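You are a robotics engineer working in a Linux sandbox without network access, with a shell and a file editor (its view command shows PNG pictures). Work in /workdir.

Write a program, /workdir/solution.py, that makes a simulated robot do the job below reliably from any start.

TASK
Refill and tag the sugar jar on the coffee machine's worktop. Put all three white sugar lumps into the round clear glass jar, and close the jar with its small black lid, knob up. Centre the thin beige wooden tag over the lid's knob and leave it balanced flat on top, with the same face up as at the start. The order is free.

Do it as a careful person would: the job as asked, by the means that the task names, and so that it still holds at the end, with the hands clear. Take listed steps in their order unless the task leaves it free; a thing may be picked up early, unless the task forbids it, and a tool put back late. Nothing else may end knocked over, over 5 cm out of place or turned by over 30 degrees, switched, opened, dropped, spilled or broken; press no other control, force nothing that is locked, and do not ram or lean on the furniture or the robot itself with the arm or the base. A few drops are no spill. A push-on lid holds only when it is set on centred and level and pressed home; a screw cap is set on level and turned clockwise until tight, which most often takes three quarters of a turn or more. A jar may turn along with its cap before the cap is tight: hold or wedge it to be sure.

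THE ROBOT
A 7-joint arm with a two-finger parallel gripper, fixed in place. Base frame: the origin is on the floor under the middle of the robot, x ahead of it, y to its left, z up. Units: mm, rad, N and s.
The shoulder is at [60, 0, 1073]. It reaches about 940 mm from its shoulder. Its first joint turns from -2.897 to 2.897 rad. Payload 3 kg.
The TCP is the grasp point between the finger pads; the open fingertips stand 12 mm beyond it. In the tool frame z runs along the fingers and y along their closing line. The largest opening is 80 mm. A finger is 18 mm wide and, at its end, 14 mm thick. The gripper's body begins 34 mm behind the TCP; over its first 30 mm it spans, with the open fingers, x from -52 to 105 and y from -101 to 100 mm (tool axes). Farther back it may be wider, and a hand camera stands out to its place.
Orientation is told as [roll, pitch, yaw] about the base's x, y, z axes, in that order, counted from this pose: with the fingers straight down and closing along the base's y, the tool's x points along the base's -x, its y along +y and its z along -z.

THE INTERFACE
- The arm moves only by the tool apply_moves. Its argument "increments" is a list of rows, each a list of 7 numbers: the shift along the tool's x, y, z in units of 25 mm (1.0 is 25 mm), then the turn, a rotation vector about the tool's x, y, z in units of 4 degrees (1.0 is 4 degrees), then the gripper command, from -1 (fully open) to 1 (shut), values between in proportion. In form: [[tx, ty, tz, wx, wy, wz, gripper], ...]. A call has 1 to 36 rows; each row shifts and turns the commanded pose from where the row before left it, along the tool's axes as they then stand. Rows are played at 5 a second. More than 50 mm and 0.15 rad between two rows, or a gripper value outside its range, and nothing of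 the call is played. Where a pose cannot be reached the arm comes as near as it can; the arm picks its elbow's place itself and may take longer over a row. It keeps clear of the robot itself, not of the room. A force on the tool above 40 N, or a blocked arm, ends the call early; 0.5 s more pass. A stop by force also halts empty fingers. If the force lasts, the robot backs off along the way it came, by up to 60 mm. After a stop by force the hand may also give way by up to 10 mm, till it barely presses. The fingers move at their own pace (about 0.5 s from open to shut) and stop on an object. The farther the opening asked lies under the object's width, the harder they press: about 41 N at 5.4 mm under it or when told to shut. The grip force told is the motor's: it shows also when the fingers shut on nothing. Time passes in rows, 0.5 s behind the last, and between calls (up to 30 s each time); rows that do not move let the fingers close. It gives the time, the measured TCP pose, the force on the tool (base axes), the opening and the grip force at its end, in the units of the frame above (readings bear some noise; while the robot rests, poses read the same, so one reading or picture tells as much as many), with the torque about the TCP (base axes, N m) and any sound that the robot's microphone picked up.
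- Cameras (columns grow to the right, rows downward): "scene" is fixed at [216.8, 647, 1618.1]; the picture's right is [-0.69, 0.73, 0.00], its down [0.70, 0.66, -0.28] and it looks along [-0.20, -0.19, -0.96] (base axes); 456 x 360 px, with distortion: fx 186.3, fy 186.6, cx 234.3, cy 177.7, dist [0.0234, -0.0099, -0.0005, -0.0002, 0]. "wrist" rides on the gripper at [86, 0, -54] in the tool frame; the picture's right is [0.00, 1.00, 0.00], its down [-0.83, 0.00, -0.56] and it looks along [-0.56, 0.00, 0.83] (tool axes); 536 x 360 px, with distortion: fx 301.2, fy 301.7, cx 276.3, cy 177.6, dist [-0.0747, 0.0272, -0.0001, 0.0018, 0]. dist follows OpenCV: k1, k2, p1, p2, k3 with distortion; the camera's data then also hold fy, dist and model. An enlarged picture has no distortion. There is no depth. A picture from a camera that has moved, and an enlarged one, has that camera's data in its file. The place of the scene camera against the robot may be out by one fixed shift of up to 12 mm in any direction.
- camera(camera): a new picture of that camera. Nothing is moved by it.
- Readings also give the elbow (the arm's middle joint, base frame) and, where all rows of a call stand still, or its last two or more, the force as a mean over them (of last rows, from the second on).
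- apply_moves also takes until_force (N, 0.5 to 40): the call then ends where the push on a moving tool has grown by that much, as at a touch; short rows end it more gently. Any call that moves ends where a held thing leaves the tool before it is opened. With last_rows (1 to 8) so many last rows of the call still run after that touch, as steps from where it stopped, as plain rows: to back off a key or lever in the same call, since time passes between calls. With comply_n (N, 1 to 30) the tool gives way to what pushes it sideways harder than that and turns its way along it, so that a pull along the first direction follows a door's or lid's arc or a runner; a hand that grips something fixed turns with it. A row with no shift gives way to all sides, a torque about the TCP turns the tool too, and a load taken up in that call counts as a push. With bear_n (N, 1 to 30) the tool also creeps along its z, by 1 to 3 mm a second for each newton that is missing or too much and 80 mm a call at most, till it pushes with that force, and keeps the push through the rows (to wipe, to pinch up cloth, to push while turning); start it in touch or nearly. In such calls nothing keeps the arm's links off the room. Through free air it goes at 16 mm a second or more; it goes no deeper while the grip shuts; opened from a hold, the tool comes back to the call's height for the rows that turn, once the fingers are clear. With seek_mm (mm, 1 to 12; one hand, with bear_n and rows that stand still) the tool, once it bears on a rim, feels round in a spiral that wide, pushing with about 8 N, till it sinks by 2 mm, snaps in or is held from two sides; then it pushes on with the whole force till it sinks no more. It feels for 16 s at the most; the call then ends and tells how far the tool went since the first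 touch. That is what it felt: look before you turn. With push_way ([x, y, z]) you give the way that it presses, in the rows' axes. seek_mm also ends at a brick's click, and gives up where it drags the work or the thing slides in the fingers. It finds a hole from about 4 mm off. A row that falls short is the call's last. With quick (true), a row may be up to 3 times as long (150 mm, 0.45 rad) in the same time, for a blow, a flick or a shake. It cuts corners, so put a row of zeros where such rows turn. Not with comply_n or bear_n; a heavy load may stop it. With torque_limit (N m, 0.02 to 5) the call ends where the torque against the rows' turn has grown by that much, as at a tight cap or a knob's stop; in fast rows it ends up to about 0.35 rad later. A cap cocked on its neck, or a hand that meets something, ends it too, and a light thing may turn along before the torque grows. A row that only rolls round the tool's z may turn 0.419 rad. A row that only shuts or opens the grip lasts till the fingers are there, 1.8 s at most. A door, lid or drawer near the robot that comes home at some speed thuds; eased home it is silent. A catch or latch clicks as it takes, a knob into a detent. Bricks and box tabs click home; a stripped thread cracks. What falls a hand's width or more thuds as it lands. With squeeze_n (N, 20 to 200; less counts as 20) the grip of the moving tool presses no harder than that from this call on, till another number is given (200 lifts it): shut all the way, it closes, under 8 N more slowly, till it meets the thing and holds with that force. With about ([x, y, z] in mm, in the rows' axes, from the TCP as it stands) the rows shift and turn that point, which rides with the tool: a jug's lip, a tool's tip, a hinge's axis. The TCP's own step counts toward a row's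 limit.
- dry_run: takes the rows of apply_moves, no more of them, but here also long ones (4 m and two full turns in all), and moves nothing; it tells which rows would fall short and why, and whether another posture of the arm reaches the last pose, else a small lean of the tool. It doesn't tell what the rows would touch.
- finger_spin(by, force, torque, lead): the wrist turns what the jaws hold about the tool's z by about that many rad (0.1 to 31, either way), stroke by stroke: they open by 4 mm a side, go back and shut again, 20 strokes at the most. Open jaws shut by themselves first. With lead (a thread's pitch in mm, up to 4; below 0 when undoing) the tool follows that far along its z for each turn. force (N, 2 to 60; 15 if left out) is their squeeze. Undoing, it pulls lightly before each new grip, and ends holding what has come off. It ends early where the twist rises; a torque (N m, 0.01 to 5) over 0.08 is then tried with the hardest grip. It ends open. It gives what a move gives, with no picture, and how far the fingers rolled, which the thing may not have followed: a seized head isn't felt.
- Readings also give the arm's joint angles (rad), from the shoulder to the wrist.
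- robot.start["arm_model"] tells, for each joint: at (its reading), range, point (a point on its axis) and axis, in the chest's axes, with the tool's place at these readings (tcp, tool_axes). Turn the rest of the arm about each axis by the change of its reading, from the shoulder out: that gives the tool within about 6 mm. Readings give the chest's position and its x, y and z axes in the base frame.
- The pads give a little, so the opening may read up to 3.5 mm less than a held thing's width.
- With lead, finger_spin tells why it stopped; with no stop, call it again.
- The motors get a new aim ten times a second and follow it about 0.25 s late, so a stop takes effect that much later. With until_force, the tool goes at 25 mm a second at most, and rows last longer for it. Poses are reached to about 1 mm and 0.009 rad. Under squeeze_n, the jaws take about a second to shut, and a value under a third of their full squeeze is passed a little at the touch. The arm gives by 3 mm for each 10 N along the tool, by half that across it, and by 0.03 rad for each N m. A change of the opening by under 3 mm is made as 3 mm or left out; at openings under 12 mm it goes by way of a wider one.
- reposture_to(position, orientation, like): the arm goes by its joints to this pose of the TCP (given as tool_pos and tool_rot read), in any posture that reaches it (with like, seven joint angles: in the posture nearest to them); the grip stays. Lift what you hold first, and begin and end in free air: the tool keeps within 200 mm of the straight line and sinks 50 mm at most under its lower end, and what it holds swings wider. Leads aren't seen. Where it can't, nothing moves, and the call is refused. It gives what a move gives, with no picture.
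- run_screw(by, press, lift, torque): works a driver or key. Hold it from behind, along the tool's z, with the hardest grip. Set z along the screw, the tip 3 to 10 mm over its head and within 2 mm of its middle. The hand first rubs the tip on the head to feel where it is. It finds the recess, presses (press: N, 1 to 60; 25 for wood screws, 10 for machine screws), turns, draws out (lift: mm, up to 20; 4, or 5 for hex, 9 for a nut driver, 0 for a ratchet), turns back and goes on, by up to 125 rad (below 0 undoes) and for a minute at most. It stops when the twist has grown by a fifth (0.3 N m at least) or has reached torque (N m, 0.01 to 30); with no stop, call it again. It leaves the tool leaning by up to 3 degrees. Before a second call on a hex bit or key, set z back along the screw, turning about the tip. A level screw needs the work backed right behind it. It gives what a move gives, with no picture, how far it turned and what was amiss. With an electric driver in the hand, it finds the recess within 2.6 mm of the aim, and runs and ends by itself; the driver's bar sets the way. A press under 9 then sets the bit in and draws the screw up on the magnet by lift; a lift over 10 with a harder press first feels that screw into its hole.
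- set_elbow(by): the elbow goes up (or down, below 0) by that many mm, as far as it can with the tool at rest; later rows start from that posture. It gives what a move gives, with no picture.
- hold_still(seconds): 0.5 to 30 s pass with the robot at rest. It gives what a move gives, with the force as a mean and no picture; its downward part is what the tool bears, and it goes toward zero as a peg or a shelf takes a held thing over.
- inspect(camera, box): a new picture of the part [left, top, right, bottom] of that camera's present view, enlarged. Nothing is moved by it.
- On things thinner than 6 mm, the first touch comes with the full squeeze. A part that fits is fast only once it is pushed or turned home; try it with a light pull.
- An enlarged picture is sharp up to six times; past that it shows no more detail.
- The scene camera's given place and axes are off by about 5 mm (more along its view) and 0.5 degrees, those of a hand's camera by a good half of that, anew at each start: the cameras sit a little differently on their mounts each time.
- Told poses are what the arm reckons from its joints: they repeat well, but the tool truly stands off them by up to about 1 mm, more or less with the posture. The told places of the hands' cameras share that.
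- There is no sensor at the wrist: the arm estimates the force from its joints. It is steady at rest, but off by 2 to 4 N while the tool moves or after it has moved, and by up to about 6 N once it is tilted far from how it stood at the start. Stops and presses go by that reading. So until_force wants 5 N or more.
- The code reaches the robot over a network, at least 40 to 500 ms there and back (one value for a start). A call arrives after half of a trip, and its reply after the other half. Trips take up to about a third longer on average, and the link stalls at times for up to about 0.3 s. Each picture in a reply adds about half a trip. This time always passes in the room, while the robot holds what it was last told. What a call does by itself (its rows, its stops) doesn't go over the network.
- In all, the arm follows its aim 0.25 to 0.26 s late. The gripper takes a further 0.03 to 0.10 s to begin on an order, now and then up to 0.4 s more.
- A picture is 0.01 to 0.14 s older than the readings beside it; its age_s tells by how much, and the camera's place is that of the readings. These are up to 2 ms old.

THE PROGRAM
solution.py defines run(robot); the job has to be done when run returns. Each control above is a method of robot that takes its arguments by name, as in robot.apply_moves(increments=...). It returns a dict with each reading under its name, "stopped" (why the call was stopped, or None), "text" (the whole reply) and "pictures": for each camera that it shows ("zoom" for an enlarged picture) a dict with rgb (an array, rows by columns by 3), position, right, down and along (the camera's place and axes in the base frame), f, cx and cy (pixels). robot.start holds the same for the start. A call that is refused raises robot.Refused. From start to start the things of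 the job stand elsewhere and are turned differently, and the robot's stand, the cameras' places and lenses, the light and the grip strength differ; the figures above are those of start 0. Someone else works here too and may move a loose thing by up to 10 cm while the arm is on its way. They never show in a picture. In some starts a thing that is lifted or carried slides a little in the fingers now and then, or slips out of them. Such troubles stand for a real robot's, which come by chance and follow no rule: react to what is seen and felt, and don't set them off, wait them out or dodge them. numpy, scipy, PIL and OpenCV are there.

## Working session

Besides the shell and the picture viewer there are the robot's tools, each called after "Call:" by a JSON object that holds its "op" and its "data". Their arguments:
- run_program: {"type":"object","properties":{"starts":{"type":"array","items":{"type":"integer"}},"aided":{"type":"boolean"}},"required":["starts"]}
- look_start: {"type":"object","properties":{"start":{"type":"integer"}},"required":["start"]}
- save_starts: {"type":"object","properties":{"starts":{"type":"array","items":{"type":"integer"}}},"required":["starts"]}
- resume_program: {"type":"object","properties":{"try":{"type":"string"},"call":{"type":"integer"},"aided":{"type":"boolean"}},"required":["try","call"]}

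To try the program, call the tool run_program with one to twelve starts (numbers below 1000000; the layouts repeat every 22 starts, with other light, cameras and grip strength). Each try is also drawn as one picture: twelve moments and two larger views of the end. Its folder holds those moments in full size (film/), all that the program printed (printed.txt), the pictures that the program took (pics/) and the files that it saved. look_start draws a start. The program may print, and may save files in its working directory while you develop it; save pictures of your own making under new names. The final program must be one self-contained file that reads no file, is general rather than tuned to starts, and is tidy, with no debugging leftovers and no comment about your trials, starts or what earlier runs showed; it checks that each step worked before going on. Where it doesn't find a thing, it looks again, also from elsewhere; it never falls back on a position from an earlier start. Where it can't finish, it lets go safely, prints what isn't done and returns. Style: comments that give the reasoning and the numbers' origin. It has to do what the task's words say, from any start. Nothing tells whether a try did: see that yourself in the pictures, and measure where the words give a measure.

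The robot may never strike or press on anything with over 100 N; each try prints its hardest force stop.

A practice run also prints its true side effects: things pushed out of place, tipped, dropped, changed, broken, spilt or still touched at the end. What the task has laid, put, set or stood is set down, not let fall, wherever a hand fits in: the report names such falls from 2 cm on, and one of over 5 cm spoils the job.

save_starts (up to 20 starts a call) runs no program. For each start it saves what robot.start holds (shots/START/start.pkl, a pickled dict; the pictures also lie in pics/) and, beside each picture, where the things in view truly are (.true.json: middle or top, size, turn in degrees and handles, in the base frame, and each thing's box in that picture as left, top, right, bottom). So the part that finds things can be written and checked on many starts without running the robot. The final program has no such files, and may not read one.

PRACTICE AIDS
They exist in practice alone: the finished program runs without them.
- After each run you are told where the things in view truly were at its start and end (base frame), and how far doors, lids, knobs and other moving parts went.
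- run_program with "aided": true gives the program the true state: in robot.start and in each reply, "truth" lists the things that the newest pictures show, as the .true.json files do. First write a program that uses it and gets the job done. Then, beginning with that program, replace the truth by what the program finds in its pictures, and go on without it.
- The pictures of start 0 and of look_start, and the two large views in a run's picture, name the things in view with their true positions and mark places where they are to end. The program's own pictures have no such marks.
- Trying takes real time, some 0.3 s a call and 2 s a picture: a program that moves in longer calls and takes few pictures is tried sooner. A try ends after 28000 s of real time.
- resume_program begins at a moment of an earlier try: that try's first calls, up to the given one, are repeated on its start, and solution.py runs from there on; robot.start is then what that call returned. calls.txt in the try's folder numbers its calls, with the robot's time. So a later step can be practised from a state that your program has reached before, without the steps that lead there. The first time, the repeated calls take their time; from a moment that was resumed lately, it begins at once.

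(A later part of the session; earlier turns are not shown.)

```bash
cd /workdir && cat src/a_head.py src/b_geom.py src/c_plan.py
```

```text
"""Put three sugar lumps into the glass jar, close it, and balance the wooden tag on the knob.

Everything is found with the hand camera. The brewer's drip grille tells where the brewer and the
furniture round it stand; the worktop's speckle calibrates the camera's mount and gives the
worktop's height. Every move is played through on a model of the whole arm before it is made, and
every thing is measured again just before it is taken or put down, since it may have been moved or
may have slid in the fingers. The thin tag is first laid across the coaster's edge, to be taken
there with a deep grip. Where the jar leaves the hand no room at a thing, it is slid aside, and
ends within 5 cm of its place.

Units are mm, rad and N. A pose is [x, y, z, yaw, pitch, roll] in the base frame: yaw turns the
downward tool about the vertical, then pitch and roll lean it about its own y and x.
"""
import collections
import copy
import heapq
import itertools

import cv2
import numpy as np

# The things' measured sizes.
LUMP = np.array([16.0, 16.0, 12.0])
TAG = np.array([85.0, 48.0, 4.0])
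JAR_H = 95.0
JAR_R = 50.0
RIM_R = 33.5            # middle of the bright rim bead ...
RIM_H = 93.2            # ... and its height
LID_R = 36.4
LID_H = 36.0            # from the plug's underside to the knob's top
PLUG_H = 6.0            # the plug sinks into the jar's mouth by its whole height
DISC_H = (5.8, 9.6)     # the lower and upper edge of the lid's disc
KNOB_R = 9.0
COASTER_R = 55.0
COASTER_H = 8.0

SEAT_H = JAR_H - PLUG_H     # where the lid stands on the jar ...
KNOB_H = SEAT_H + LID_H     # ... and the tag on the lid

TIP = 12.0              # the fingertips stand this far beyond the TCP
HOVER = 148.0           # with the TCP this high, the fingertips are above even the closed jar
USUAL_TOP = 915.0       # standard kitchen height: only the first guess for the measurement
UP = np.array([0.0, 0.0, 1.0])


class Trouble(Exception):
    """A step can't be done."""


# ---------------------------------------------------------------------------------- geometry

def turn(vector):
    return cv2.Rodrigues(np.asarray(vector, float))[0]


def turn_vector(matrix):
    skew = np.array([matrix[2, 1] - matrix[1, 2], matrix[0, 2] - matrix[2, 0],
                     matrix[1, 0] - matrix[0, 1]]) / 2
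    sine = np.linalg.norm(skew)
    return skew if sine < 1e-9 else skew / sine * np.arctan2(sine, (np.trace(matrix) - 1) / 2)


FINGERS_DOWN = np.diag([-1.0, 1.0, -1.0])


def axes_of(pose):
    """The tool's axes, as columns."""
    return turn(UP * pose[3]) @ FINGERS_DOWN @ turn([0, pose[4], 0]) @ turn([pose[5], 0, 0])


def pose_of(reading):
    roll, pitch, yaw = reading["tool_rot"]
    # FINGERS_DOWN flips x, so the roll changes its sign on the way into the tool's axes.
    return np.array([*reading["tool_pos"], yaw, pitch, -roll])


def wrap(angle, period=2 * np.pi):
    return (angle + period / 2) % period - period / 2


def shifted(pose, shift):
    return pose + np.r_[shift, 0, 0, 0]


def backed(pose, mm):
    """The pose drawn back along the fingers."""
    return shifted(pose, -axes_of(pose)[:, 2] * mm)


def steps(start, end, mm, rad):
    """Poses from start (left out) to end, at most mm and rad apart."""
    change = end - start
    count = max(np.linalg.norm(change[:3]) / mm, np.abs(change[3:]).sum() / rad, 1)
    return np.linspace(start, end, int(np.ceil(count)) + 1)[1:]


def path(corners, mm, rad):
    return np.vstack([steps(a, b, mm, rad) for a, b in zip(corners, corners[1:])])


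def circle(radius, height, count=48):
    angle = np.arange(count) * 2 * np.pi / count
    return np.column_stack([radius * np.cos(angle), radius * np.sin(angle), np.full(count, height)])


def box_distance(points, box):
    """Signed distance to the box with these ranges along the axes."""
    x, y, z = (np.abs(points[..., i] - (low + high) / 2) - (high - low) / 2
               for i, (low, high) in enumerate(box))
    return (np.sqrt(np.maximum(x, 0) ** 2 + np.maximum(y, 0) ** 2 + np.maximum(z, 0) ** 2)
            + np.minimum(np.maximum(np.maximum(x, y), z), 0))


def box_skin(x, y, z, spacing):
    """Points on the surface of the box with these ranges."""
    lines = [np.linspace(a, b, int(np.ceil(abs(b - a) / spacing)) + 1) for a, b in (x, y, z)]
    grid = np.stack(np.meshgrid(*lines, indexing="ij"), -1)
    skin = np.ones(grid.shape[:3], bool)
    skin[1:-1, 1:-1, 1:-1] = False
    return grid[skin]


class Thing:
    """A loose thing: the middle of its underside, and its axes."""

    def __init__(self, kind, foot, axes=np.eye(3), size=None):
        self.kind = kind
        self.foot = np.array(foot, float)
        self.axes = axes
        self.size = {"lump": LUMP, "tag": TAG}.get(kind) if size is None else size
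        self.score = 0.0    # the share of its outline that the pictures confirm
        self.close = False  # whether it was measured from close by

    @property
    def yaw(self):
        return np.arctan2(self.axes[1, 0], self.axes[0, 0])

    @property
    def tilt(self):
        return np.arccos(min(self.axes[2, 2], 1))

    def placed(self, points):
        return points @ self.axes.T + self.foot

    def changed(self, shift, rotation=(0, 0, 0)):
        return Thing(self.kind, self.foot + shift, turn(rotation) @ self.axes, self.size)

    def carried(self, old, new):
        """The thing after the hand that holds it has gone from one pose to another."""
        rotation = axes_of(new) @ axes_of(old).T
        return Thing(self.kind, new[:3] + rotation @ (self.foot - old[:3]), rotation @ self.axes,
                     self.size)

    def apart(self, other):
        return np.linalg.norm((self.foot - other.foot)[:2])

    def corners(self):
        """The corners of its convex outline in its own axes; of the lid, those of the disc."""
        if self.kind == "lid":
            return np.vstack([circle(LID_R, h, 36) for h in DISC_H])
        if self.kind == "coaster":
            return np.vstack([circle(COASTER_R, h, 36) for h in (0, COASTER_H)])
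        if self.kind == "jar":
            return np.vstack([circle(JAR_R - 8, 0), circle(JAR_R, 25), circle(JAR_R, 70),
                              circle(LID_R, JAR_H)])
        return np.array(list(itertools.product((-0.5, 0.5), (-0.5, 0.5), (0, 1)))) * self.size

    def distance(self, points):
        """Signed distance of the points from the thing."""
        local = (points - self.foot) @ self.axes
        if self.size is not None:
            return box_distance(local, self.size[:, None] * [(-0.5, 0.5), (-0.5, 0.5), (0, 1)])
        radius, height = np.hypot(local[..., 0], local[..., 1]), local[..., 2]

        def drum(r, top):
            side, end = radius - r, np.abs(height - top / 2) - top / 2
            return (np.hypot(np.maximum(side, 0), np.maximum(end, 0))
                    + np.minimum(np.maximum(side, end), 0))

        if self.kind == "coaster":
            return drum(COASTER_R, COASTER_H)
        if self.kind == "lid":
            return np.minimum(drum(LID_R, 15), drum(KNOB_R, LID_H))
        # The jar's shoulder slopes in by 30 degrees from 70 mm up.
        return np.maximum(drum(JAR_R, JAR_H), 0.866 * (radius - JAR_R) + 0.5 * (height - 72))


class Room:
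    """The fixed furniture, as measured from the middle of the drip tray's front edge:
    u runs to the right, v toward the wall and h up from the worktop."""

    WORKTOP = ((-290, 345), (-190, 430))
    TRAY = ((-68, 68), (-2, 320), (0, 23))
    BREWER = [((-62, 62), (138, 320), (0, 257)),        # column and tank
              ((-67, 67), (6, 250), (175, 257)),        # head, with the brew button
              ((-14, 14), (38, 78), (150, 175)),        # spout
              ((66, 88), (84, 116), (188, 220)),        # cup size dial
              ((-50, 50), (-10, 150), (257, 292))]      # pod lid and its handle
    AROUND = [((-290, 360), (100, 430), (468, 1400)),   # wall cupboard
              ((-180, 240), (74, 100), (468, 1400)),    # its doors, which stand ajar
              ((-80, 140), (48, 74), (468, 1400)),
              ((-28, 102), (4, 48), (498, 542)),        # their knobs
              ((195, 325), (235, 365), (0, 372)),       # water pitcher
              ((275, 320), (180, 240), (55, 245)),      # its handle
              ((345, 1100), (-270, 430), (-915, 14)),   # range
              ((345, 1100), (-80, 430), (640, 1400)),   # its hood
              ((-420, 1100), (400, 600), (-915, 1400))]  # wall and door frame
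    ALL = [TRAY] + BREWER + AROUND

    def __init__(self, origin, yaw):
        self.origin = np.array(origin, float)
        self.yaw = yaw
        self.axes = turn(UP * yaw)

    @property
    def top(self):
        return self.origin[2]

    @property
    def facing(self):
        """The tool's yaw at which the hand camera looks toward the wall."""
        return self.yaw + np.pi / 2

    def at(self, u, v, h):
        return self.origin + self.axes @ [u, v, h]

    def local(self, points):
        return (points - self.origin) @ self.axes

    def inset(self, points):
        """How far inside the worktop's edges the points lie."""
        local = self.local(points)
        (left, right), (front, back) = self.WORKTOP
        u, v = local[..., 0], local[..., 1]
        return np.minimum(np.minimum(u - left, right - u), np.minimum(v - front, back - v))

    def distance(self, points, boxes=ALL, within=np.inf):
        """How far the points are from the nearest of the boxes, up to the given distance."""
        local = self.local(points)
        flat, boxes = local.reshape(-1, 3), np.array(boxes, float)
        near = ((boxes[..., 0] < flat.max(0) + within) & (boxes[..., 1] > flat.min(0) - within))
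        gaps = [box_distance(local, box) for box in boxes[near.all(1)]]
        return np.min(gaps + [np.full(local.shape[:-1], within)], axis=0)


# ---------------------------------------------------------------------------- the arm's model

# The hand's outline in the tool frame, measured in pictures of it.
HAND = np.vstack([
    box_skin((-21, 21), (-101, 100), (-34, -56), 14),       # body, thinner toward the fingers
    box_skin((-28, 28), (-101, 100), (-70, -112), 22),
    box_skin((-52, -30), (-16, 16), (-43, -82), 14),        # block on the side
    box_skin((72, 106), (-15, 15), (-46, -84), 19),         # camera ...
    np.linspace([35, 0, -96], [70, 0, -78], 3),             # ... and its stalk
    box_skin((-37, 37), (-91, -45), (-116, -156), 25),      # guiding grip on the wrist
    box_skin((-6, 6), (50, 106), (-90, -131), 28)])         # cable
# One finger, with y counted from its pad: 15 mm thick at the pad, 26 mm from 23 mm farther back.
FINGER = np.vstack([box_skin((-9, 9), (0, 15), (TIP, -6), 6),
                    box_skin((-10, 10), (14, 21), (-14, -15), 7),
                    box_skin((-10, 10), (14, 26), (-23, -34), 12)])


def fingers(opening):
    one = FINGER + [0, opening / 2, 0]
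    return np.vstack([one, one * [1, -1, 1]])


class Chain:
    """The arm's joints. The arm follows a line with the least joint motion, and so does this."""

    def __init__(self, start):
        model, chest = start["arm_model"], np.array(start["chest position"])
        self.home = np.array(model["at"])
        self.limits = np.array(model["range"])
        self.points = np.array(model["point"]) + chest
        self.lines = np.array(model["axis"])
        self.tcp = np.array(model["tcp"]) + chest
        self.tool_axes = np.array(model["tool_axes"]).T

    def frames(self, joints):
        """The TCP, the tool's axes, and each joint's place and axis."""
        rotation, shift, points, lines = np.eye(3), np.zeros(3), [], []
        for point, line, angle in zip(self.points, self.lines, joints - self.home):
            points.append(rotation @ point + shift)
            lines.append(rotation @ line)
            step = turn(lines[-1] * angle)
            rotation, shift = step @ rotation, step @ (shift - points[-1]) + points[-1]
        return (rotation @ self.tcp + shift, rotation @ self.tool_axes,
                np.array(points), np.array(lines))

    def spare(self, joints):
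        """The least angle left to a limit. Under 0.5 rad the elbow is all but stretched."""
        return min(*(joints - self.limits[:, 0]), *(self.limits[:, 1] - joints), joints[3] - 0.5)

    def follow(self, joints, poses):
        """The joint angles at each pose in turn, or None if they come within 0.1 rad of a limit.
        To get away from where it is already that tight, the arm may use up the rest."""
        track, spare = [], self.spare(joints)
        least = min(np.clip(spare - 0.1, 0, 0.1), spare - 0.01)
        for pose in poses:
            axes = axes_of(pose)
            for _ in range(6):
                tcp, now, points, lines = self.frames(joints)
                miss = np.r_[(pose[:3] - tcp) / 1000, turn_vector(axes @ now.T)]
                if np.linalg.norm(miss) < 0.002:
                    break
                slope = np.vstack([np.cross(lines, tcp - points).T / 1000, lines.T])
                damped = slope @ slope.T + 1e-4 * np.eye(6)
                joints = joints + slope.T @ np.linalg.solve(damped, miss)
            else:
                return None
            if self.spare(joints) < least:
                return None
            track.append(joints)
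        return track

    def balls(self, joints, pose):
        """Spheres that cover wrist and forearm (fitted to pictures): middles and radii."""
        tcp, axes, points, lines = self.frames(joints)
        wrist, forearm, across, back = points[5], lines[4], lines[5], -axes[:, 2]
        balls = [(tcp + back * d, 47) for d in (150, 178, 207, 245)]
        balls += [((tcp + back * 207 + wrist) / 2, 52), (points[3], 80)]
        balls += [(wrist - forearm * d + across * s, r) for d, s, r in (
            (0, -12, 54), (0, 35, 54), (0, 80, 57), (60, 85, 48), (120, 75, 45), (170, 40, 56),
            (220, 0, 64), (280, 0, 64))]
        return (np.array([b for b, _ in balls]) + pose[:3] - tcp, np.array([r for _, r in balls]))


class Planner:
    """Plays moves through on the model and tells how near they come to anything."""

    TIGHT = 6.0     # the least gap at a grasp: the error of the room's place and of the model
    ROOMY = 20.0    # kept free on the way, where start and goal allow it

    def __init__(self, chain, room, things, opening, load=None):
        self.chain, self.room, self.things = chain, room, things
        self.fingers = fingers(opening)
        self.outline = np.vstack([HAND, self.fingers] + ([] if load is None else [load]))

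    def hand_gap(self, pose):
        points = self.outline @ axes_of(pose).T + pose[:3]
        gaps = self.room.distance(points, within=30.0)
        # The camera measures close by where the fingers go and where loose things stand,
        # so 4 mm less will do for those.
        gaps[len(HAND):] += 4
        for thing in self.things:
            if thing.distance(points.mean(0)) < 200:
                gaps = np.minimum(gaps, thing.distance(points) + 4)
        return min(gaps.min(), points[:len(HAND), 2].min() - self.room.top)

    def arm_gap(self, joints, pose):
        middles, radii = self.chain.balls(joints, pose)
        gaps = [self.room.distance(middles, within=110.0), middles[:, 2] - self.room.top]
        gaps += [thing.distance(middles) for thing in self.things]
        # The links' places are known less well than the hand's.
        return (np.min(gaps, axis=0) - radii).min() - 2

    def least_gap(self, joints, poses):
        track = self.chain.follow(joints, poses)
        if track is None:
            return -np.inf
        return min(min(self.hand_gap(p), self.arm_gap(q, p)) for q, p in zip(track, poses))

    def clear(self, joints, poses, wanted=TIGHT):
        """The last joint angles, if the arm follows the poses with the wanted gaps; else None."""
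        wanted = np.broadcast_to(wanted, len(poses))
        if any(self.hand_gap(p) < w for p, w in zip(poses[::-1], wanted[::-1])):
            return None
        track = self.chain.follow(joints, poses)
        if track is None or any(self.arm_gap(q, p) < w for q, p, w in zip(track, poses, wanted)):
            return None
        return track[-1]

    def arrivals(self, joints, start, goal):
        """The goal, with its yaw counted on from the start's each way that the wrist can turn,
        and about the joint angles with which the arm would get there."""
        # The last joint takes up the change of yaw, less the arm's swing about the shoulder.
        x0, y0, _ = start[:3] - self.chain.points[0]
        x1, y1, _ = goal[:3] - self.chain.points[0]
        swing = wrap(np.arctan2(y1, x1) - np.arctan2(y0, x0))
        low, high = self.chain.limits[6]
        short = wrap(goal[3] - start[3])
        for spin in (short, short - np.copysign(2 * np.pi, short)):
            if low - 0.5 < joints[6] + swing - spin < high + 0.5:
                end = np.r_[goal[:3], start[3] + spin, goal[4:]]
                via = np.r_[self.room.at(0, -180, 200), start[3] + spin / 2, 0, 0]
                track = (self.chain.follow(joints, steps(start, end, 60, 0.4))
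                         or self.chain.follow(joints, path([start, via, end], 60, 0.4)))
                if track:
                    yield end, track[-1]

    def ways_out(self, pose):
        """Ways from the pose: back along the fingers, then upright to the air before the brewer."""
        ways = [[]]
        height = self.room.local(pose[:3])[2]
        for rise in {max(h - height, 0) for h in (HOVER, 200)}:
            lifted = [backed(pose, rise / -axes_of(pose)[2, 2])] if rise > 2 else []
            ways += [lifted] if lifted else []
            last = ([pose] + lifted)[-1]
            u, v, h = self.room.local(last[:3])
            ways += [lifted + [np.r_[self.room.at(u, front, h), pose[3], 0, 0]]
                     for front in (-70, -130, -180) if v > front + 10]
        return ways

    def route(self, joints, start, goal, height=HOVER):
        """The shortest clear route, as (corners, joint angles at the goal), or None."""
        gap_start = min(self.hand_gap(start), self.arm_gap(joints, start))
        for end, arrival in self.arrivals(joints, start, goal):
            gap_end = min(self.hand_gap(end), self.arm_gap(arrival, end))
            if gap_end < self.TIGHT - 2:
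                continue
            routes = [np.array([start, *out, *back[::-1], end])
                      for out in self.ways_out(start) for back in self.ways_out(end)]
            # A corner takes as long as 40 mm do.
            routes.sort(key=lambda r: sum(np.linalg.norm(np.diff(r[:, :3], axis=0), axis=1) + 40))
            for corners in routes:
                poses = path(corners, 20, 0.15)
                gone, left = poses[:, :3] - start[:3], poses[:, :3] - end[:3]
                # Away from either end the fingertips stay above the jar, wherever it may be now.
                lowest = np.minimum(start[2] + np.hypot(gone[:, 0], gone[:, 1]) * 0.9,
                                    end[2] + np.hypot(left[:, 0], left[:, 1]) * 0.9)
                if (poses[:, 2] + 3 < lowest.clip(max=self.room.top + height)).any():
                    continue
                # Near either end the gap need only grow from what it is there.
                wanted = np.minimum(gap_start - 2 + np.linalg.norm(gone, axis=1) / 25,
                                    gap_end - 2 + np.linalg.norm(left, axis=1) / 25)
                last = self.clear(joints, poses, wanted.clip(max=self.ROOMY))
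                if last is not None:
                    return corners[1:], last
        return None
```

```bash
cd /workdir && cat src/d_arm.py src/e_see.py
```

```text
# ------------------------------------------------------------------------------ moving the arm

class Arm:
    """The robot's controls, in terms of poses and openings."""

    def __init__(self, robot):
        self.robot = robot
        self.reading = robot.start
        self.asked = self.opening

    @property
    def pose(self):
        return pose_of(self.reading)

    @property
    def joints(self):
        return np.array(self.reading["joint angles"])

    @property
    def opening(self):
        return self.reading["gripper_width"]

    def play(self, poses, **limits):
        """One row for each pose. Returns whether a force ended the move."""
        rows = []
        for old, new in zip([self.pose, *poses], poses):
            axes = axes_of(old)
            rows.append(np.r_[(new - old)[:3] @ axes / 25,
                              np.degrees(turn_vector(axes.T @ axes_of(new))) / 4,
                              np.clip(1 - self.asked / 40, -1, 1)].tolist())
        for first in range(0, len(rows), 36):
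            self.reading = self.robot.apply_moves(increments=rows[first:first + 36], **limits)
            stopped = self.reading["stopped"]
            if stopped and "as much as was asked" in stopped:
                return True
            if stopped:
                raise Trouble(f"the arm {stopped}")
        return False

    def near(self, pose):
        """The pose with its yaw counted the short way from the present one."""
        yaw = self.pose[3]
        return np.r_[pose[:3], yaw + wrap(pose[3] - yaw), pose[4:]]

    def sweep(self, corners, mm=30):
        """Through free air. The arm lags by over a row, so it waits two rows at each corner."""
        poses = []
        for old, new in zip([self.pose, *corners], corners):
            poses += [*steps(old, new, mm, 0.11), new, new]
        self.play(poses)
        if np.linalg.norm((self.pose - corners[-1])[:3]) > 12:
            raise Trouble("the arm fell short of its goal")

    def go(self, pose):
        """A careful straight move that ends at rest, within a fraction of a millimetre."""
        for _ in range(2):
            if self.feel(pose, 12, 5):
                raise Trouble("the hand met something on its way")
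            self.rest()
            miss = np.abs(self.near(pose) - self.pose)
            if miss[:3].max() < 0.4 and miss[3:].max() < 0.004:
                break

    def feel(self, pose, force=7, mm=2):
        """A slow straight move that ends at a touch. The force reading is up to 4 N off."""
        return self.play(list(steps(self.pose, self.near(pose), mm, 0.02)), until_force=force)

    def touch(self, pose, force=7):
        """The same for a touch that is meant: at 5 mm a second, since the contacts are stiff."""
        return self.feel(pose, force, 1)

    def grip(self, opening, **limits):
        self.asked = opening
        self.play([self.pose] * (7 if opening == 0 else 4), **limits)

    def reposture(self, like):
        """The same pose, with the joints as near as can be to these angles."""
        try:
            self.reading = self.robot.reposture_to(
                position=self.reading["tool_pos"], orientation=self.reading["tool_rot"],
                like=[float(angle) for angle in like])
        except self.robot.Refused:
            print("The arm keeps its posture.")

    def rest(self):
        self.reading = self.robot.hold_still(seconds=0.5)


# -------------------------------------------------------------------------------------- seeing

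class View:
    """A picture of the hand camera. mount holds the TCP's place in the camera's own axes, and
    the turn by which those are off from the told ones; without it the told camera counts."""

    def __init__(self, picture, pose, opening, mount=None):
        self.picture, self.pose, self.opening = picture, pose, opening
        self.rgb = picture["rgb"].astype(np.float32)
        self.grey = self.rgb.mean(2)
        self.focus = np.array([picture["f"], picture.get("fy", picture["f"])])
        self.centre = np.array([picture["cx"], picture["cy"]])
        self.dist = np.array(picture.get("dist", np.zeros(5)), float)
        self.remount(mount)
        # Where the picture shows more than the fingers; 5 px are left for the mount's error.
        self.free = np.zeros(self.grey.shape, np.uint8)
        self.free[3:-3, 3:-3] = 1
        for finger in np.split(fingers(opening), 2):
            for part in (finger[finger[:, 2] > -10], finger[finger[:, 2] < -5]):
                self.cover(part @ axes_of(pose).T + pose[:3])

    def remount(self, mount):
        told = np.column_stack([self.picture[axis] for axis in ("right", "down", "along")])
        left, _, right = np.linalg.svd(told)
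        self.place, self.axes = np.array(self.picture["position"]), left @ right
        if mount is not None:
            self.axes = self.axes @ turn(mount[3:])
            self.place = self.pose[:3] - self.axes @ mount[:3]

    def cover(self, points):
        hull = cv2.convexHull(self.project(points).round().astype(np.int32))
        cv2.fillConvexPoly(self.free, hull, 0)
        cv2.polylines(self.free, [hull], True, 0, 9)

    def past(self, *things):
        """The same view, less what the things hide."""
        view = copy.copy(self)
        view.free = self.free.copy()
        for thing in things:
            points = thing.placed(thing.corners())
            if ((points - self.place) @ self.axes[:, 2]).min() > 5:
                view.cover(points)
        return view

    def project(self, points):
        local = (points - self.place) @ self.axes
        x, y = np.moveaxis(local[..., :2] / np.maximum(local[..., 2:], 1e-2), -1, 0)
        k1, k2, p1, p2, k3 = self.dist
        r2 = np.minimum(x * x + y * y, 3)
        gain = 1 + r2 * (k1 + r2 * (k2 + r2 * k3))
        bent = [x * gain + 2 * p1 * x * y + p2 * (r2 + 2 * x * x),
                y * gain + 2 * p2 * x * y + p1 * (r2 + 2 * y * y)]
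        return (np.stack(bent, -1) * self.focus + self.centre).clip(-1e4, 1e4)

    def rays(self, pixels):
        """Directions in the camera's own axes."""
        flat = cv2.undistortPoints(((pixels - self.centre) / self.focus)[:, None], np.eye(3),
                                   self.dist)[:, 0]
        return np.column_stack([flat, np.ones(len(flat))])

    def sample(self, image, pixels):
        return cv2.remap(image, np.float32(pixels), None, cv2.INTER_LINEAR)

    def flatten(self, grid):
        """The picture on a grid of places, and where the grid is in view."""
        pixels = self.project(grid)
        return self.sample(self.rgb, pixels), self.sample(self.free, pixels) > 0

    def sees(self, points, room, things):
        """Which of the points lie in the picture, with nothing known before them."""
        seen = self.sample(self.free, self.project(points)[None])[0] > 0
        way = self.place - points
        length = np.linalg.norm(way, axis=1)[:, None, None]
        line = points[:, None] + way[:, None] * np.linspace(0, 1, 30)[1:, None] ** 2
        line += way[:, None] / length * 3
        gaps = [room.distance(line, [Room.TRAY] + Room.BREWER) + 3]
        gaps += [thing.distance(line) for thing in things]
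        return seen & (np.min(gaps, axis=(0, 2)) > 0)


def level_grid(frame, u, v, h, mm=1.0):
    """Places on a level plane, for these ranges in a room's axes."""
    across, along = np.meshgrid(np.arange(*u, mm), np.arange(*v, mm))
    return np.stack([across, along, np.full_like(across, h)], -1) @ frame.axes.T + frame.origin


def pattern_axes(half, mm, yaw):
    """The coordinates of a square pattern's pixels, turned by yaw."""
    x, y = np.meshgrid(*[np.arange(-(half // mm), half // mm + 1) * mm] * 2)
    return x * np.cos(yaw) + y * np.sin(yaw), y * np.cos(yaw) - x * np.sin(yaw)


def ripple(view, grid, fine, coarse):
    """The flattened picture's detail between two sizes (in pixels), whatever the light."""
    rgb, seen = view.flatten(grid)
    bright = np.log(rgb.mean(2) + 20)
    detail = cv2.GaussianBlur(bright, (0, 0), fine) - cv2.GaussianBlur(bright, (0, 0), coarse)
    seen = cv2.erode(np.uint8(seen), np.ones((7, 7), np.uint8)) > 0
    return detail * seen, seen


def peak(scores):
    """The highest score, and its (row, column) to a fraction of a pixel."""
    place = np.array(np.unravel_index(scores.argmax(), scores.shape))
    exact = place.astype(float)
    for axis, step in enumerate(np.eye(2, dtype=int)):
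        if 0 < place[axis] < scores.shape[axis] - 1:
            before, top, after = (scores[tuple(place + k * step)] for k in (-1, 0, 1))
            exact[axis] += (before - after) / min(2 * (before - 2 * top + after), -1e-9)
    return scores.max(), exact


def find_grille(views, frame, half, yaws, mm):
    """The room, from the drip grille's ten bright bars, and how well they match (0 to 1).
    The search covers a square about the frame's origin, and these turns from its axes."""
    # The bars are 100 mm long and 11 mm apart; their middle lies 64.5 mm from the tray's front.
    grid = level_grid(frame, (-half, half), (64.5 - half, 64.5 + half), 20.5, mm)
    image = sum(ripple(view, grid, 0.7, 5 / mm)[0].clip(-0.25, 0.25) for view in views)
    # A faint chequer keeps the parts out of view from matching.
    image += np.float32(np.indices(image.shape).sum(0) % 2 - 0.5) * 0.03
    best = (0, None, 0)
    for yaw in yaws:
        u, v = pattern_axes(70, mm, yaw)
        bars = -np.cos(v * 2 * np.pi / 11) * (np.abs(u) < 50) * (np.abs(v) < 55)
        score, place = peak(cv2.matchTemplate(image, np.float32(bars - bars.mean()),
                                              cv2.TM_CCORR_NORMED))
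        if score > best[0]:
            best = (score, place + 70 // mm, yaw)
    score, (row, column), yaw = best
    middle = frame.at(column * mm - half, row * mm + 64.5 - half, 0)
    room = Room(middle, frame.yaw + yaw)
    if room.axes[:, 1] @ middle < 0:    # the wall is on the side away from the robot
        room = Room(middle, room.yaw + np.pi)
    return Room(room.at(0, -64.5, 0), wrap(room.yaw)), score


def solve(misfit, values, spread, scale):
    """Least squares from these values on. Each value is taken to lie within about its spread of
    zero, and misfits well over scale count for little."""
    for _ in range(4):
        miss = misfit(values)
        slope = np.column_stack([misfit(values + step) - miss
                                 for step in np.diag(spread) / 100]) * 100
        weighted = slope.T / (1 + (miss / scale) ** 2)
        values = values - spread * np.linalg.solve(weighted @ slope + np.eye(len(values)),
                                                   weighted @ miss + values / spread)
    return values


def speckle_pairs(views, room, reach):
    """For each two views, the rays on which both see the same patches of the worktop."""
    grid = level_grid(room, (-285, 340), (-185, 150), 0)
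    flat = [ripple(view, grid, 1.2, 8) for view in views]
    half, edge = 20, 20 + reach
    pairs = []
    for i, j in itertools.combinations(range(len(views)), 2):
        matches = []
        for row, column in itertools.product(*(range(edge, n - edge, 25) for n in grid.shape[:2])):
            small = np.s_[row - half:row + half + 1, column - half:column + half + 1]
            large = np.s_[row - edge:row + edge + 1, column - edge:column + edge + 1]
            # Strong contrast comes from things that stand above the worktop.
            if (flat[i][1][small].all() and flat[j][1][large].all()
                    and np.abs(flat[i][0][small]).max() < 0.7):
                score, place = peak(cv2.matchTemplate(flat[j][0][large], flat[i][0][small],
                                                      cv2.TM_CCOEFF_NORMED))
                if score > 0.8 and np.abs(place - reach).max() < reach - 0.5:
                    here = grid[row, column]
                    matches.append((here, here + room.axes[:, :2] @ (place[::-1] - reach)))
        if matches:
            pairs.append([(view, view.rays(view.project(places))) for view, places
                          in zip((views[i], views[j]), np.swapaxes(matches, 0, 1))])
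    return pairs


def calibrate(views, room):
    """The camera's mount and the worktop's height. The fingers in the pictures tell where the
    camera sits; its turn and the height are those at which the views agree on the speckle."""
    seen = []
    for view in views:
        pads = fit(Thing("pads", view.pose[:3], axes_of(view.pose)), [view], room, [],
                   np.array([5, 5, 5, 0.003, 0.0002, 0.0002]), axes_of(view.pose))
        if pads.score > 0.8:
            seen.append((pads.foot - view.place) @ view.axes)
    if not seen:
        raise Trouble("the fingers aren't to be seen")
    tcp = np.median(seen, axis=0)

    def on_top(view, rays, top):
        rays = rays @ view.axes.T
        return (view.place + rays * (top - view.place[2]) / rays[:, 2:])[:, :2].ravel()

    def misfit(values):
        for view in views:
            view.remount(np.r_[tcp, values[:3]])
        top = room.top + values[3]
        # A view's patches share the error of its told pose, so each counts as if 6 mm unsure.
        return np.concatenate([on_top(*a, top) - on_top(*b, top) for a, b in pairs]) / 6

    values = np.zeros(4)
    for reach in (12, 4):
        pairs = speckle_pairs(views, Room(room.at(0, 0, values[3]), room.yaw), reach)
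        if sum(len(pair[0][1]) for pair in pairs) < 60:
            raise Trouble("the views of the worktop don't agree")
        values = solve(misfit, values, np.array([0.004, 0.004, 0.004, 20]), reach / 20)
        misfit(values)
    return np.r_[tcp, values[:3]], room.top + values[3]


def outline(thing, view):
    """Points on the thing's outline in this view and the outline's way there, in its own axes."""
    if thing.kind == "jar":
        points = circle(RIM_R, RIM_H, 72)
        return points, np.cross(UP, points) / RIM_R
    if thing.kind == "pads":
        # Where each dark pad meets its pale finger: along the finger, and across the pad's heel.
        ends = np.array([[[7.7, 9.7, 9], [8.8, 9.7, -4.5]], [[7.5, 8.1, -6.1], [-7.5, 8.1, -6.1]]])
        ends = ends + [0, view.opening / 2, 0]
        ends = np.vstack([ends, ends * [1, -1, 1]])
        return (np.vstack([np.linspace(a, b, 14) for a, b in ends]),
                np.repeat(ends[:, 1] - ends[:, 0], 14, axis=0) / 15)
    corners = thing.corners()
    pixels = view.project(thing.placed(corners))
    order = cv2.convexHull(np.float32(pixels), returnPoints=False)[:, 0]
    points, ways = [], []
    for a, b in zip(order, np.roll(order, -1)):
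        count = int(np.clip(np.linalg.norm(pixels[b] - pixels[a]) / 3, 1, 20))
        way = corners[b] - corners[a]
        points += [corners[a] + way * share for share in np.linspace(0.05, 0.95, count + 2)[1:-1]]
        ways += [way / max(np.linalg.norm(way), 1e-9)] * count
    return np.array(points), np.array(ways)


def beige(rgb):
    """High for the tag alone: yellower than glass and glare, and greener than the cork coaster."""
    return np.minimum(rgb @ np.float32([1, 0.4, -1.2]), rgb @ np.float32([-2.2, 3.3, 1.2])).clip(0)


def find_edges(thing, view, reach, room, others):
    """Looks across the thing's outline, up to reach mm either way, for its edge.
    Returns, for each point in view: the point, the edge's pixel, the normal and the contrast."""
    points, ways = outline(thing, view)
    places = thing.placed(points)
    seen = view.sees(places, room, others) | (thing.kind == "pads")
    if seen.sum() < 5:
        return None
    pixels = view.project(places)
    normals = (view.project(thing.placed(points + ways * 0.1)) - pixels)[:, ::-1] * [1, -1]
    normals /= np.linalg.norm(normals, axis=1)[:, None] + 1e-9
    normals *= np.sign(((pixels - pixels.mean(0)) * normals).sum(1))[:, None]
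    points, pixels, normals = points[seen], pixels[seen], normals[seen]
    scale = view.focus[0] / np.linalg.norm(places.mean(0) - view.place)     # pixels to the mm
    if thing.kind == "jar":
        # The bead shows as a bright line 3.5 mm wide.
        width = max(1.4 * scale, 1.0)
        x = np.arange(-int(width * 12), int(width * 12) + 1) / 4 / width
        kernel = (1 - x * x) * np.exp(-x * x / 2)
    else:
        x = np.arange(-12, 13) / 4
        kernel = x * np.exp(-x * x / 2) * (1 if thing.kind in ("lid", "pads") else -1)
    kernel = (kernel - kernel.mean()) / np.abs(kernel).sum() * 2
    count = int(max(reach * scale, 1.5) * 4)
    offsets = np.arange(-count - len(x) // 2, count + len(x) // 2 + 1) / 4
    lines = pixels[:, None] + normals[:, None] * offsets[:, None]
    profile = view.sample(view.grey, lines)
    if thing.kind == "tag":
        # The root makes light of a side in the shade.
        profile = 14 * np.sqrt(beige(view.sample(view.rgb, lines)) + 5) - 30
    windows = np.lib.stride_tricks.sliding_window_view(profile, len(x), axis=1)
    response = windows @ kernel
    best = response.argmax(1)
    rows = np.arange(len(best))
    contrast = response[rows, best] / (windows.mean(2)[rows, best] + 20)
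    contrast[(best == 0) | (best == 2 * count)] = 0
    return points, pixels + normals * (best - count)[:, None] / 4, normals, contrast


# How far a thing that stands flat may be off its guess: shifts along, and turns about, three axes.
STANDING = np.array([6, 6, 0.02, 0.0002, 0.0002, 0.3])
LEANING = np.array([6, 6, 4, 0.1, 0.1, 0.3])    # the same for a tag on or against the coaster


def fit(thing, views, room, others, spread=STANDING, axes=np.eye(3)):
    """The thing moved until its outline lies on the edges in the pictures, with its score."""
    # The contrast that counts as an edge.
    least = {"jar": 0.1, "lid": 0.15, "tag": 0.15}.get(thing.kind, 0.25)
    if thing.size is None:      # a turn of a round thing doesn't show
        spread = np.r_[spread[:5], 0.0002]

    def changed(change):
        return thing.changed(axes @ change[:3], axes @ change[3:])

    def misses(change):
        now = changed(change)
        return [((view.project(now.placed(points)) - pixels) * normals).sum(1)
                for view, points, pixels, normals, _ in marks]

    def misfit(change):
        return np.concatenate([miss * (mark[4] > least)
                               for miss, mark in zip(misses(change), marks)])

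    change = np.zeros(6)
    for span in (6, 3, 1.5, 0.8):
        marks = [(view, find_edges(changed(change), view, span, room, others)) for view in views]
        marks = [(view, *found) for view, found in marks if found]
        if not marks:
            return None
        change = solve(misfit, change, spread, 0.3 + span / 2)
    found = changed(change)
    # A box needs most of its outline in view; of a round thing, an arc tells enough.
    needed = 0.3 if thing.size is None else 0.6
    shares = []
    for miss, (view, points, *_, contrast) in zip(misses(change), marks):
        near = 1.0 + 0.4 * view.focus[0] / np.linalg.norm(found.foot - view.place)
        hits = np.sum((np.abs(miss) < near) & (contrast > least))
        shares.append(hits / max(len(points), needed * len(outline(found, view)[0])))
    # Glare may spoil a view, so the better half of the views tells the score.
    found.score = np.mean(sorted(shares)[len(shares) // 2:])
    return found


def lid_scores(view, grid, mm):
    """The lid is as dark as the worktop, so single edges mislead. It is told by a smooth face
    within a round edge: for each place, the edge's steepness over the face's, as a logarithm."""
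    rgb, seen = view.flatten(grid)
    seen = cv2.erode(np.float32(seen), np.ones((5, 5), np.uint8))
    image = cv2.GaussianBlur(np.log(rgb + 20), (0, 0), 1.2 / mm)
    along_u, along_v = (cv2.Sobel(image, -1, *way) / 8 / mm for way in ((1, 0), (0, 1)))
    u, v = pattern_axes(40, mm, 0)
    radius = np.hypot(u, v)
    edge = np.clip(1 - np.abs(radius - LID_R) / mm, 0, 1)
    face = np.abs(radius - 25) < 8

    def total(values, pattern):
        return cv2.filter2D(np.float32(values * seen), -1, np.float32(pattern / pattern.sum()),
                            borderType=cv2.BORDER_CONSTANT)

    def steepness(slope):
        # The limits keep the grain, and a short piece of a bright edge, from counting for much.
        return np.log(np.sqrt((slope ** 2).mean(2)).clip(max=0.05) + 0.002)

    outer = np.mean([total(steepness(along_u * np.cos(way) + along_v * np.sin(way)),
                           edge * (np.abs(wrap(np.arctan2(v, u) - way, np.pi)) < np.pi / 16))
                     for way in np.arange(8) * np.pi / 8], axis=0)
    inner = total(steepness(np.hypot(along_u, along_v) * 0.7), face)
    edge_seen, face_seen = total(1, edge).clip(0.01), total(1, face).clip(0.01)
    dark = total(rgb.mean(2), face) < 90 * face_seen
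    return (outer / edge_seen - inner / face_seen) * (dark & (edge_seen > 0.6) & (face_seen > 0.6))


def find_lid(views, room, level, near=None):
    """The lid, standing at this height anywhere or else within 10 mm of a thing, as a list."""
    ranges, mm = [(-330, 385), (-230, 300)], 1.5
    if near is not None:
        ranges, mm = [(middle - 52, middle + 52) for middle in room.local(near.foot)[:2]], 0.75
    grid = level_grid(room, *ranges, level + DISC_H[1], mm)
    scores = np.max([lid_scores(view, grid, mm) for view in views], axis=0)
    feet = grid - UP * (level + DISC_H[1])
    scores *= (room.inset(feet) > 0) & (room.distance(feet) > 15)
    if near is not None:
        scores *= np.linalg.norm((feet - near.foot)[..., :2], axis=2) < 10
    score, (row, column) = peak(scores)
    lid = Thing("lid", room.at(ranges[0][0] + column * mm, ranges[1][0] + row * mm, level))
    lid.score = score
    # The lid scores from 1.0 to 1.7, other things up to 0.8.
    return [lid] if score > 0.92 else []


def held_lid_marks(lid, view):
    """The points of the held lid's outline that can be relied on, their ways, and the picture."""
    def toward_camera(points):
        return (lid.placed(points) - lid.foot) @ axes_of(view.pose)[:, 0]

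    disc, ways = outline(lid, view)
    disc = np.vstack([disc + ways * mm for mm in (-2, 0, 2)])
    knob, face = circle(KNOB_R, LID_H - 0.5), circle(26, 12)
    ways = np.vstack([ways, ways, ways, np.cross(UP, knob) / KNOB_R])
    # The fingers leave the disc's near half in view, and between them the far side of the knob.
    used = np.r_[toward_camera(disc) > -12, toward_camera(knob) < -6]
    # With bright parts cut off, the jar's rim draws no more than a speckle does.
    face = view.project(lid.placed(face[toward_camera(face) > 5]))
    shade = np.median(view.sample(view.grey, face[None]))
    image = np.minimum(view.grey, 1.5 * shade + 10) / (shade + 20)
    return np.vstack([disc, knob])[used], ways[used], image


def held_tag_marks(tag, view):
    """The same for the tag. The wall may be as bright as it is, but is less yellow."""
    yellow = view.rgb @ np.float32([2, 0.8, -2.8]) / (view.grey + view.grey.mean())
    return *outline(tag, view), yellow


def match_held(thing, view):
    """The thing in the fingers, from its whole outline tried at all small slides and swings."""
    axes = axes_of(view.pose)
    points, ways, image = (held_lid_marks if thing.kind == "lid" else held_tag_marks)(thing, view)
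    pixels = view.project(thing.placed(points))
    used = view.sample(view.free, pixels[None])[0] > 0
    normals = (view.project(thing.placed(points + ways * 0.1)) - pixels)[used, ::-1] * [1, -1]
    normals /= np.linalg.norm(normals, axis=1)[:, None]
    x, y, z = ((thing.placed(points[used]) - view.pose[:3]) @ axes).T
    best = np.zeros(3)      # the slide along the tool's x and z, and the swing
    for blur, step, counts in ((1.5, 1, (12, 8, 9)), (1, 0.3, (7, 7, 7))):
        smooth = cv2.GaussianBlur(image, (0, 0), blur)
        slopes = np.dstack([cv2.Sobel(smooth, -1, 1, 0), cv2.Sobel(smooth, -1, 0, 1)]) * blur / 3.2
        changes = np.array(list(itertools.product(*(range(-n, n + 1) for n in counts))))
        changes = best + changes * [0.8, 0.8, 0.025] * step
        along, down, swing = changes.T[..., None]
        moved = np.stack([np.cos(swing) * x + np.sin(swing) * z + along, y + 0 * swing,
                          np.cos(swing) * z - np.sin(swing) * x + down], -1)
        across = view.sample(slopes, view.project(moved @ axes.T + view.pose[:3])) * normals
        scores = np.sqrt(np.abs(across.sum(-1))).mean(1)
        best = changes[scores.argmax()]
    swing = axes[:, 1] * best[2]
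    arm = thing.foot - view.pose[:3]
    found = thing.changed(turn(swing) @ arm - arm + axes @ [best[0], 0, best[1]], swing)
    found.score = scores.max()
    return found


# For each kind: the height above its foot at which it is looked for, and the turns to try.
SEARCH = {"lump": (8, [0]), "tag": (4, np.arange(0, np.pi, 0.175)), "jar": (RIM_H, [0]),
          "coaster": (COASTER_H, [0])}


def contrast_pattern(kind, yaw, mm):
    """Weights for the kind's bright parts, less those for the dark ones next to them."""
    u, v = pattern_axes({"lump": 24, "coaster": 68}.get(kind, 54), mm, yaw)
    radius = np.hypot(u, v)
    if kind == "lump":
        bright, dark = radius < 7, np.abs(radius - 20) < 3
    elif kind == "tag":
        outside = np.maximum(np.abs(u) - TAG[0] / 2, np.abs(v) - TAG[1] / 2)
        bright, dark = np.abs(outside + 5) < 3, np.abs(outside - 5) < 3
    elif kind == "jar":
        bright, dark = np.abs(radius - RIM_R) < 2, np.abs(np.abs(radius - RIM_R) - 5) < 1.5
    else:
        bright, dark = np.abs(radius - COASTER_R + 5) < 3, np.abs(radius - COASTER_R - 6) < 3
    return np.float32(bright / bright.sum() - dark / dark.sum())


def propose(kind, view, room, level, count):
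    """Where in this view the kind, standing at this height, looks likeliest to be."""
    mm = 1.5
    height, yaws = SEARCH[kind]
    grid = level_grid(room, (-350, 400), (-250, 300), level + height, mm)
    rgb, seen = view.flatten(grid)
    bright = np.log((beige(rgb) if kind == "tag" else rgb[..., 2 if kind == "lump" else 0]) + 20)
    bright[~seen] = np.log(60)      # about the worktop's own brightness
    scores = np.array([cv2.filter2D(bright, -1, contrast_pattern(kind, yaw, mm)) for yaw in yaws])
    best = scores.max(0) * (room.inset(grid) > 8)
    found = []
    for _ in range(count):
        row, column = np.unravel_index(best.argmax(), best.shape)
        if best[row, column] < (0.15 if kind == "jar" else 0.4):
            break
        yaw = room.yaw + yaws[scores[:, row, column].argmax()]
        found.append(Thing(kind, grid[row, column] - UP * height, turn(UP * yaw)))
        cv2.circle(best, (int(column), int(row)), int(14 / mm), 0, -1)
    return found


def in_glare(lump, view):
    """Whether the worktop round the lump is too bright to tell it by; it is mostly under 70."""
    ring = view.sample(view.grey, view.project(lump.placed(circle(20, 6)))[None])
    return np.percentile(ring, 75) > 120


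def fit_lump(lump, views, room, others):
    """The best fit among the lump's turns, standing flat or on its side."""
    fits = []
    for size, yaws in ((LUMP, (0, 0.52, 1.05)), (LUMP[[0, 2, 1]], (0, 0.79, 1.57, 2.36))):
        for yaw in yaws:
            guess = Thing("lump", lump.foot, turn(UP * (lump.yaw + yaw)), size)
            fits.append(fit(guess, views, room, others))
        best = max(fits, key=lambda found: found.score if found else 0)
        if best is None or not 0.45 < best.score < 0.9:
            break
    return best


SURE = {"lump": 0.7, "tag": 0.6, "jar": 0.55, "lid": 0.55, "coaster": 0.6}


def find(kind, views, room, others, level=0.0, spread=STANDING):
    """All things of this kind that stand at this height in the views, the surest first."""
    found, tried = [], []
    for view in views:
        for guess in propose(kind, view, room, level, 8 if kind == "lump" else 3):
            if (any(guess.apart(thing) < 4 for thing in tried)
                    or any(guess.apart(thing) < 12 for thing in found)):
                continue
            tried.append(guess)
            thing = (fit_lump(guess, views, room, others) if kind == "lump"
                     else fit(guess, views, room, others, spread))
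            if thing and thing.score > SURE[kind] and all(thing.apart(old) > 10 for old in found):
                found.append(thing)
    return sorted(found, key=lambda thing: -thing.score)


def find_tag(views, room, others, coasters):
    """The tag, as a list: flat on the worktop, on or against the coaster, or on the knob."""
    def near_coaster(tags, mm):
        return tags and any(coaster.apart(tags[0]) < mm for coaster in coasters)

    tags = find("tag", views, room, others)
    if not tags or near_coaster(tags, COASTER_R + TAG[0] / 2):
        tags = find("tag", views, room, others, COASTER_H / 2, LEANING) or tags
    if near_coaster(tags, COASTER_R - 2):   # with its middle inside the rim, it lies flat
        tags = find("tag", views, room, others, COASTER_H) or tags
    return (tags or find("tag", views, room, [], KNOB_H))[:1]
```

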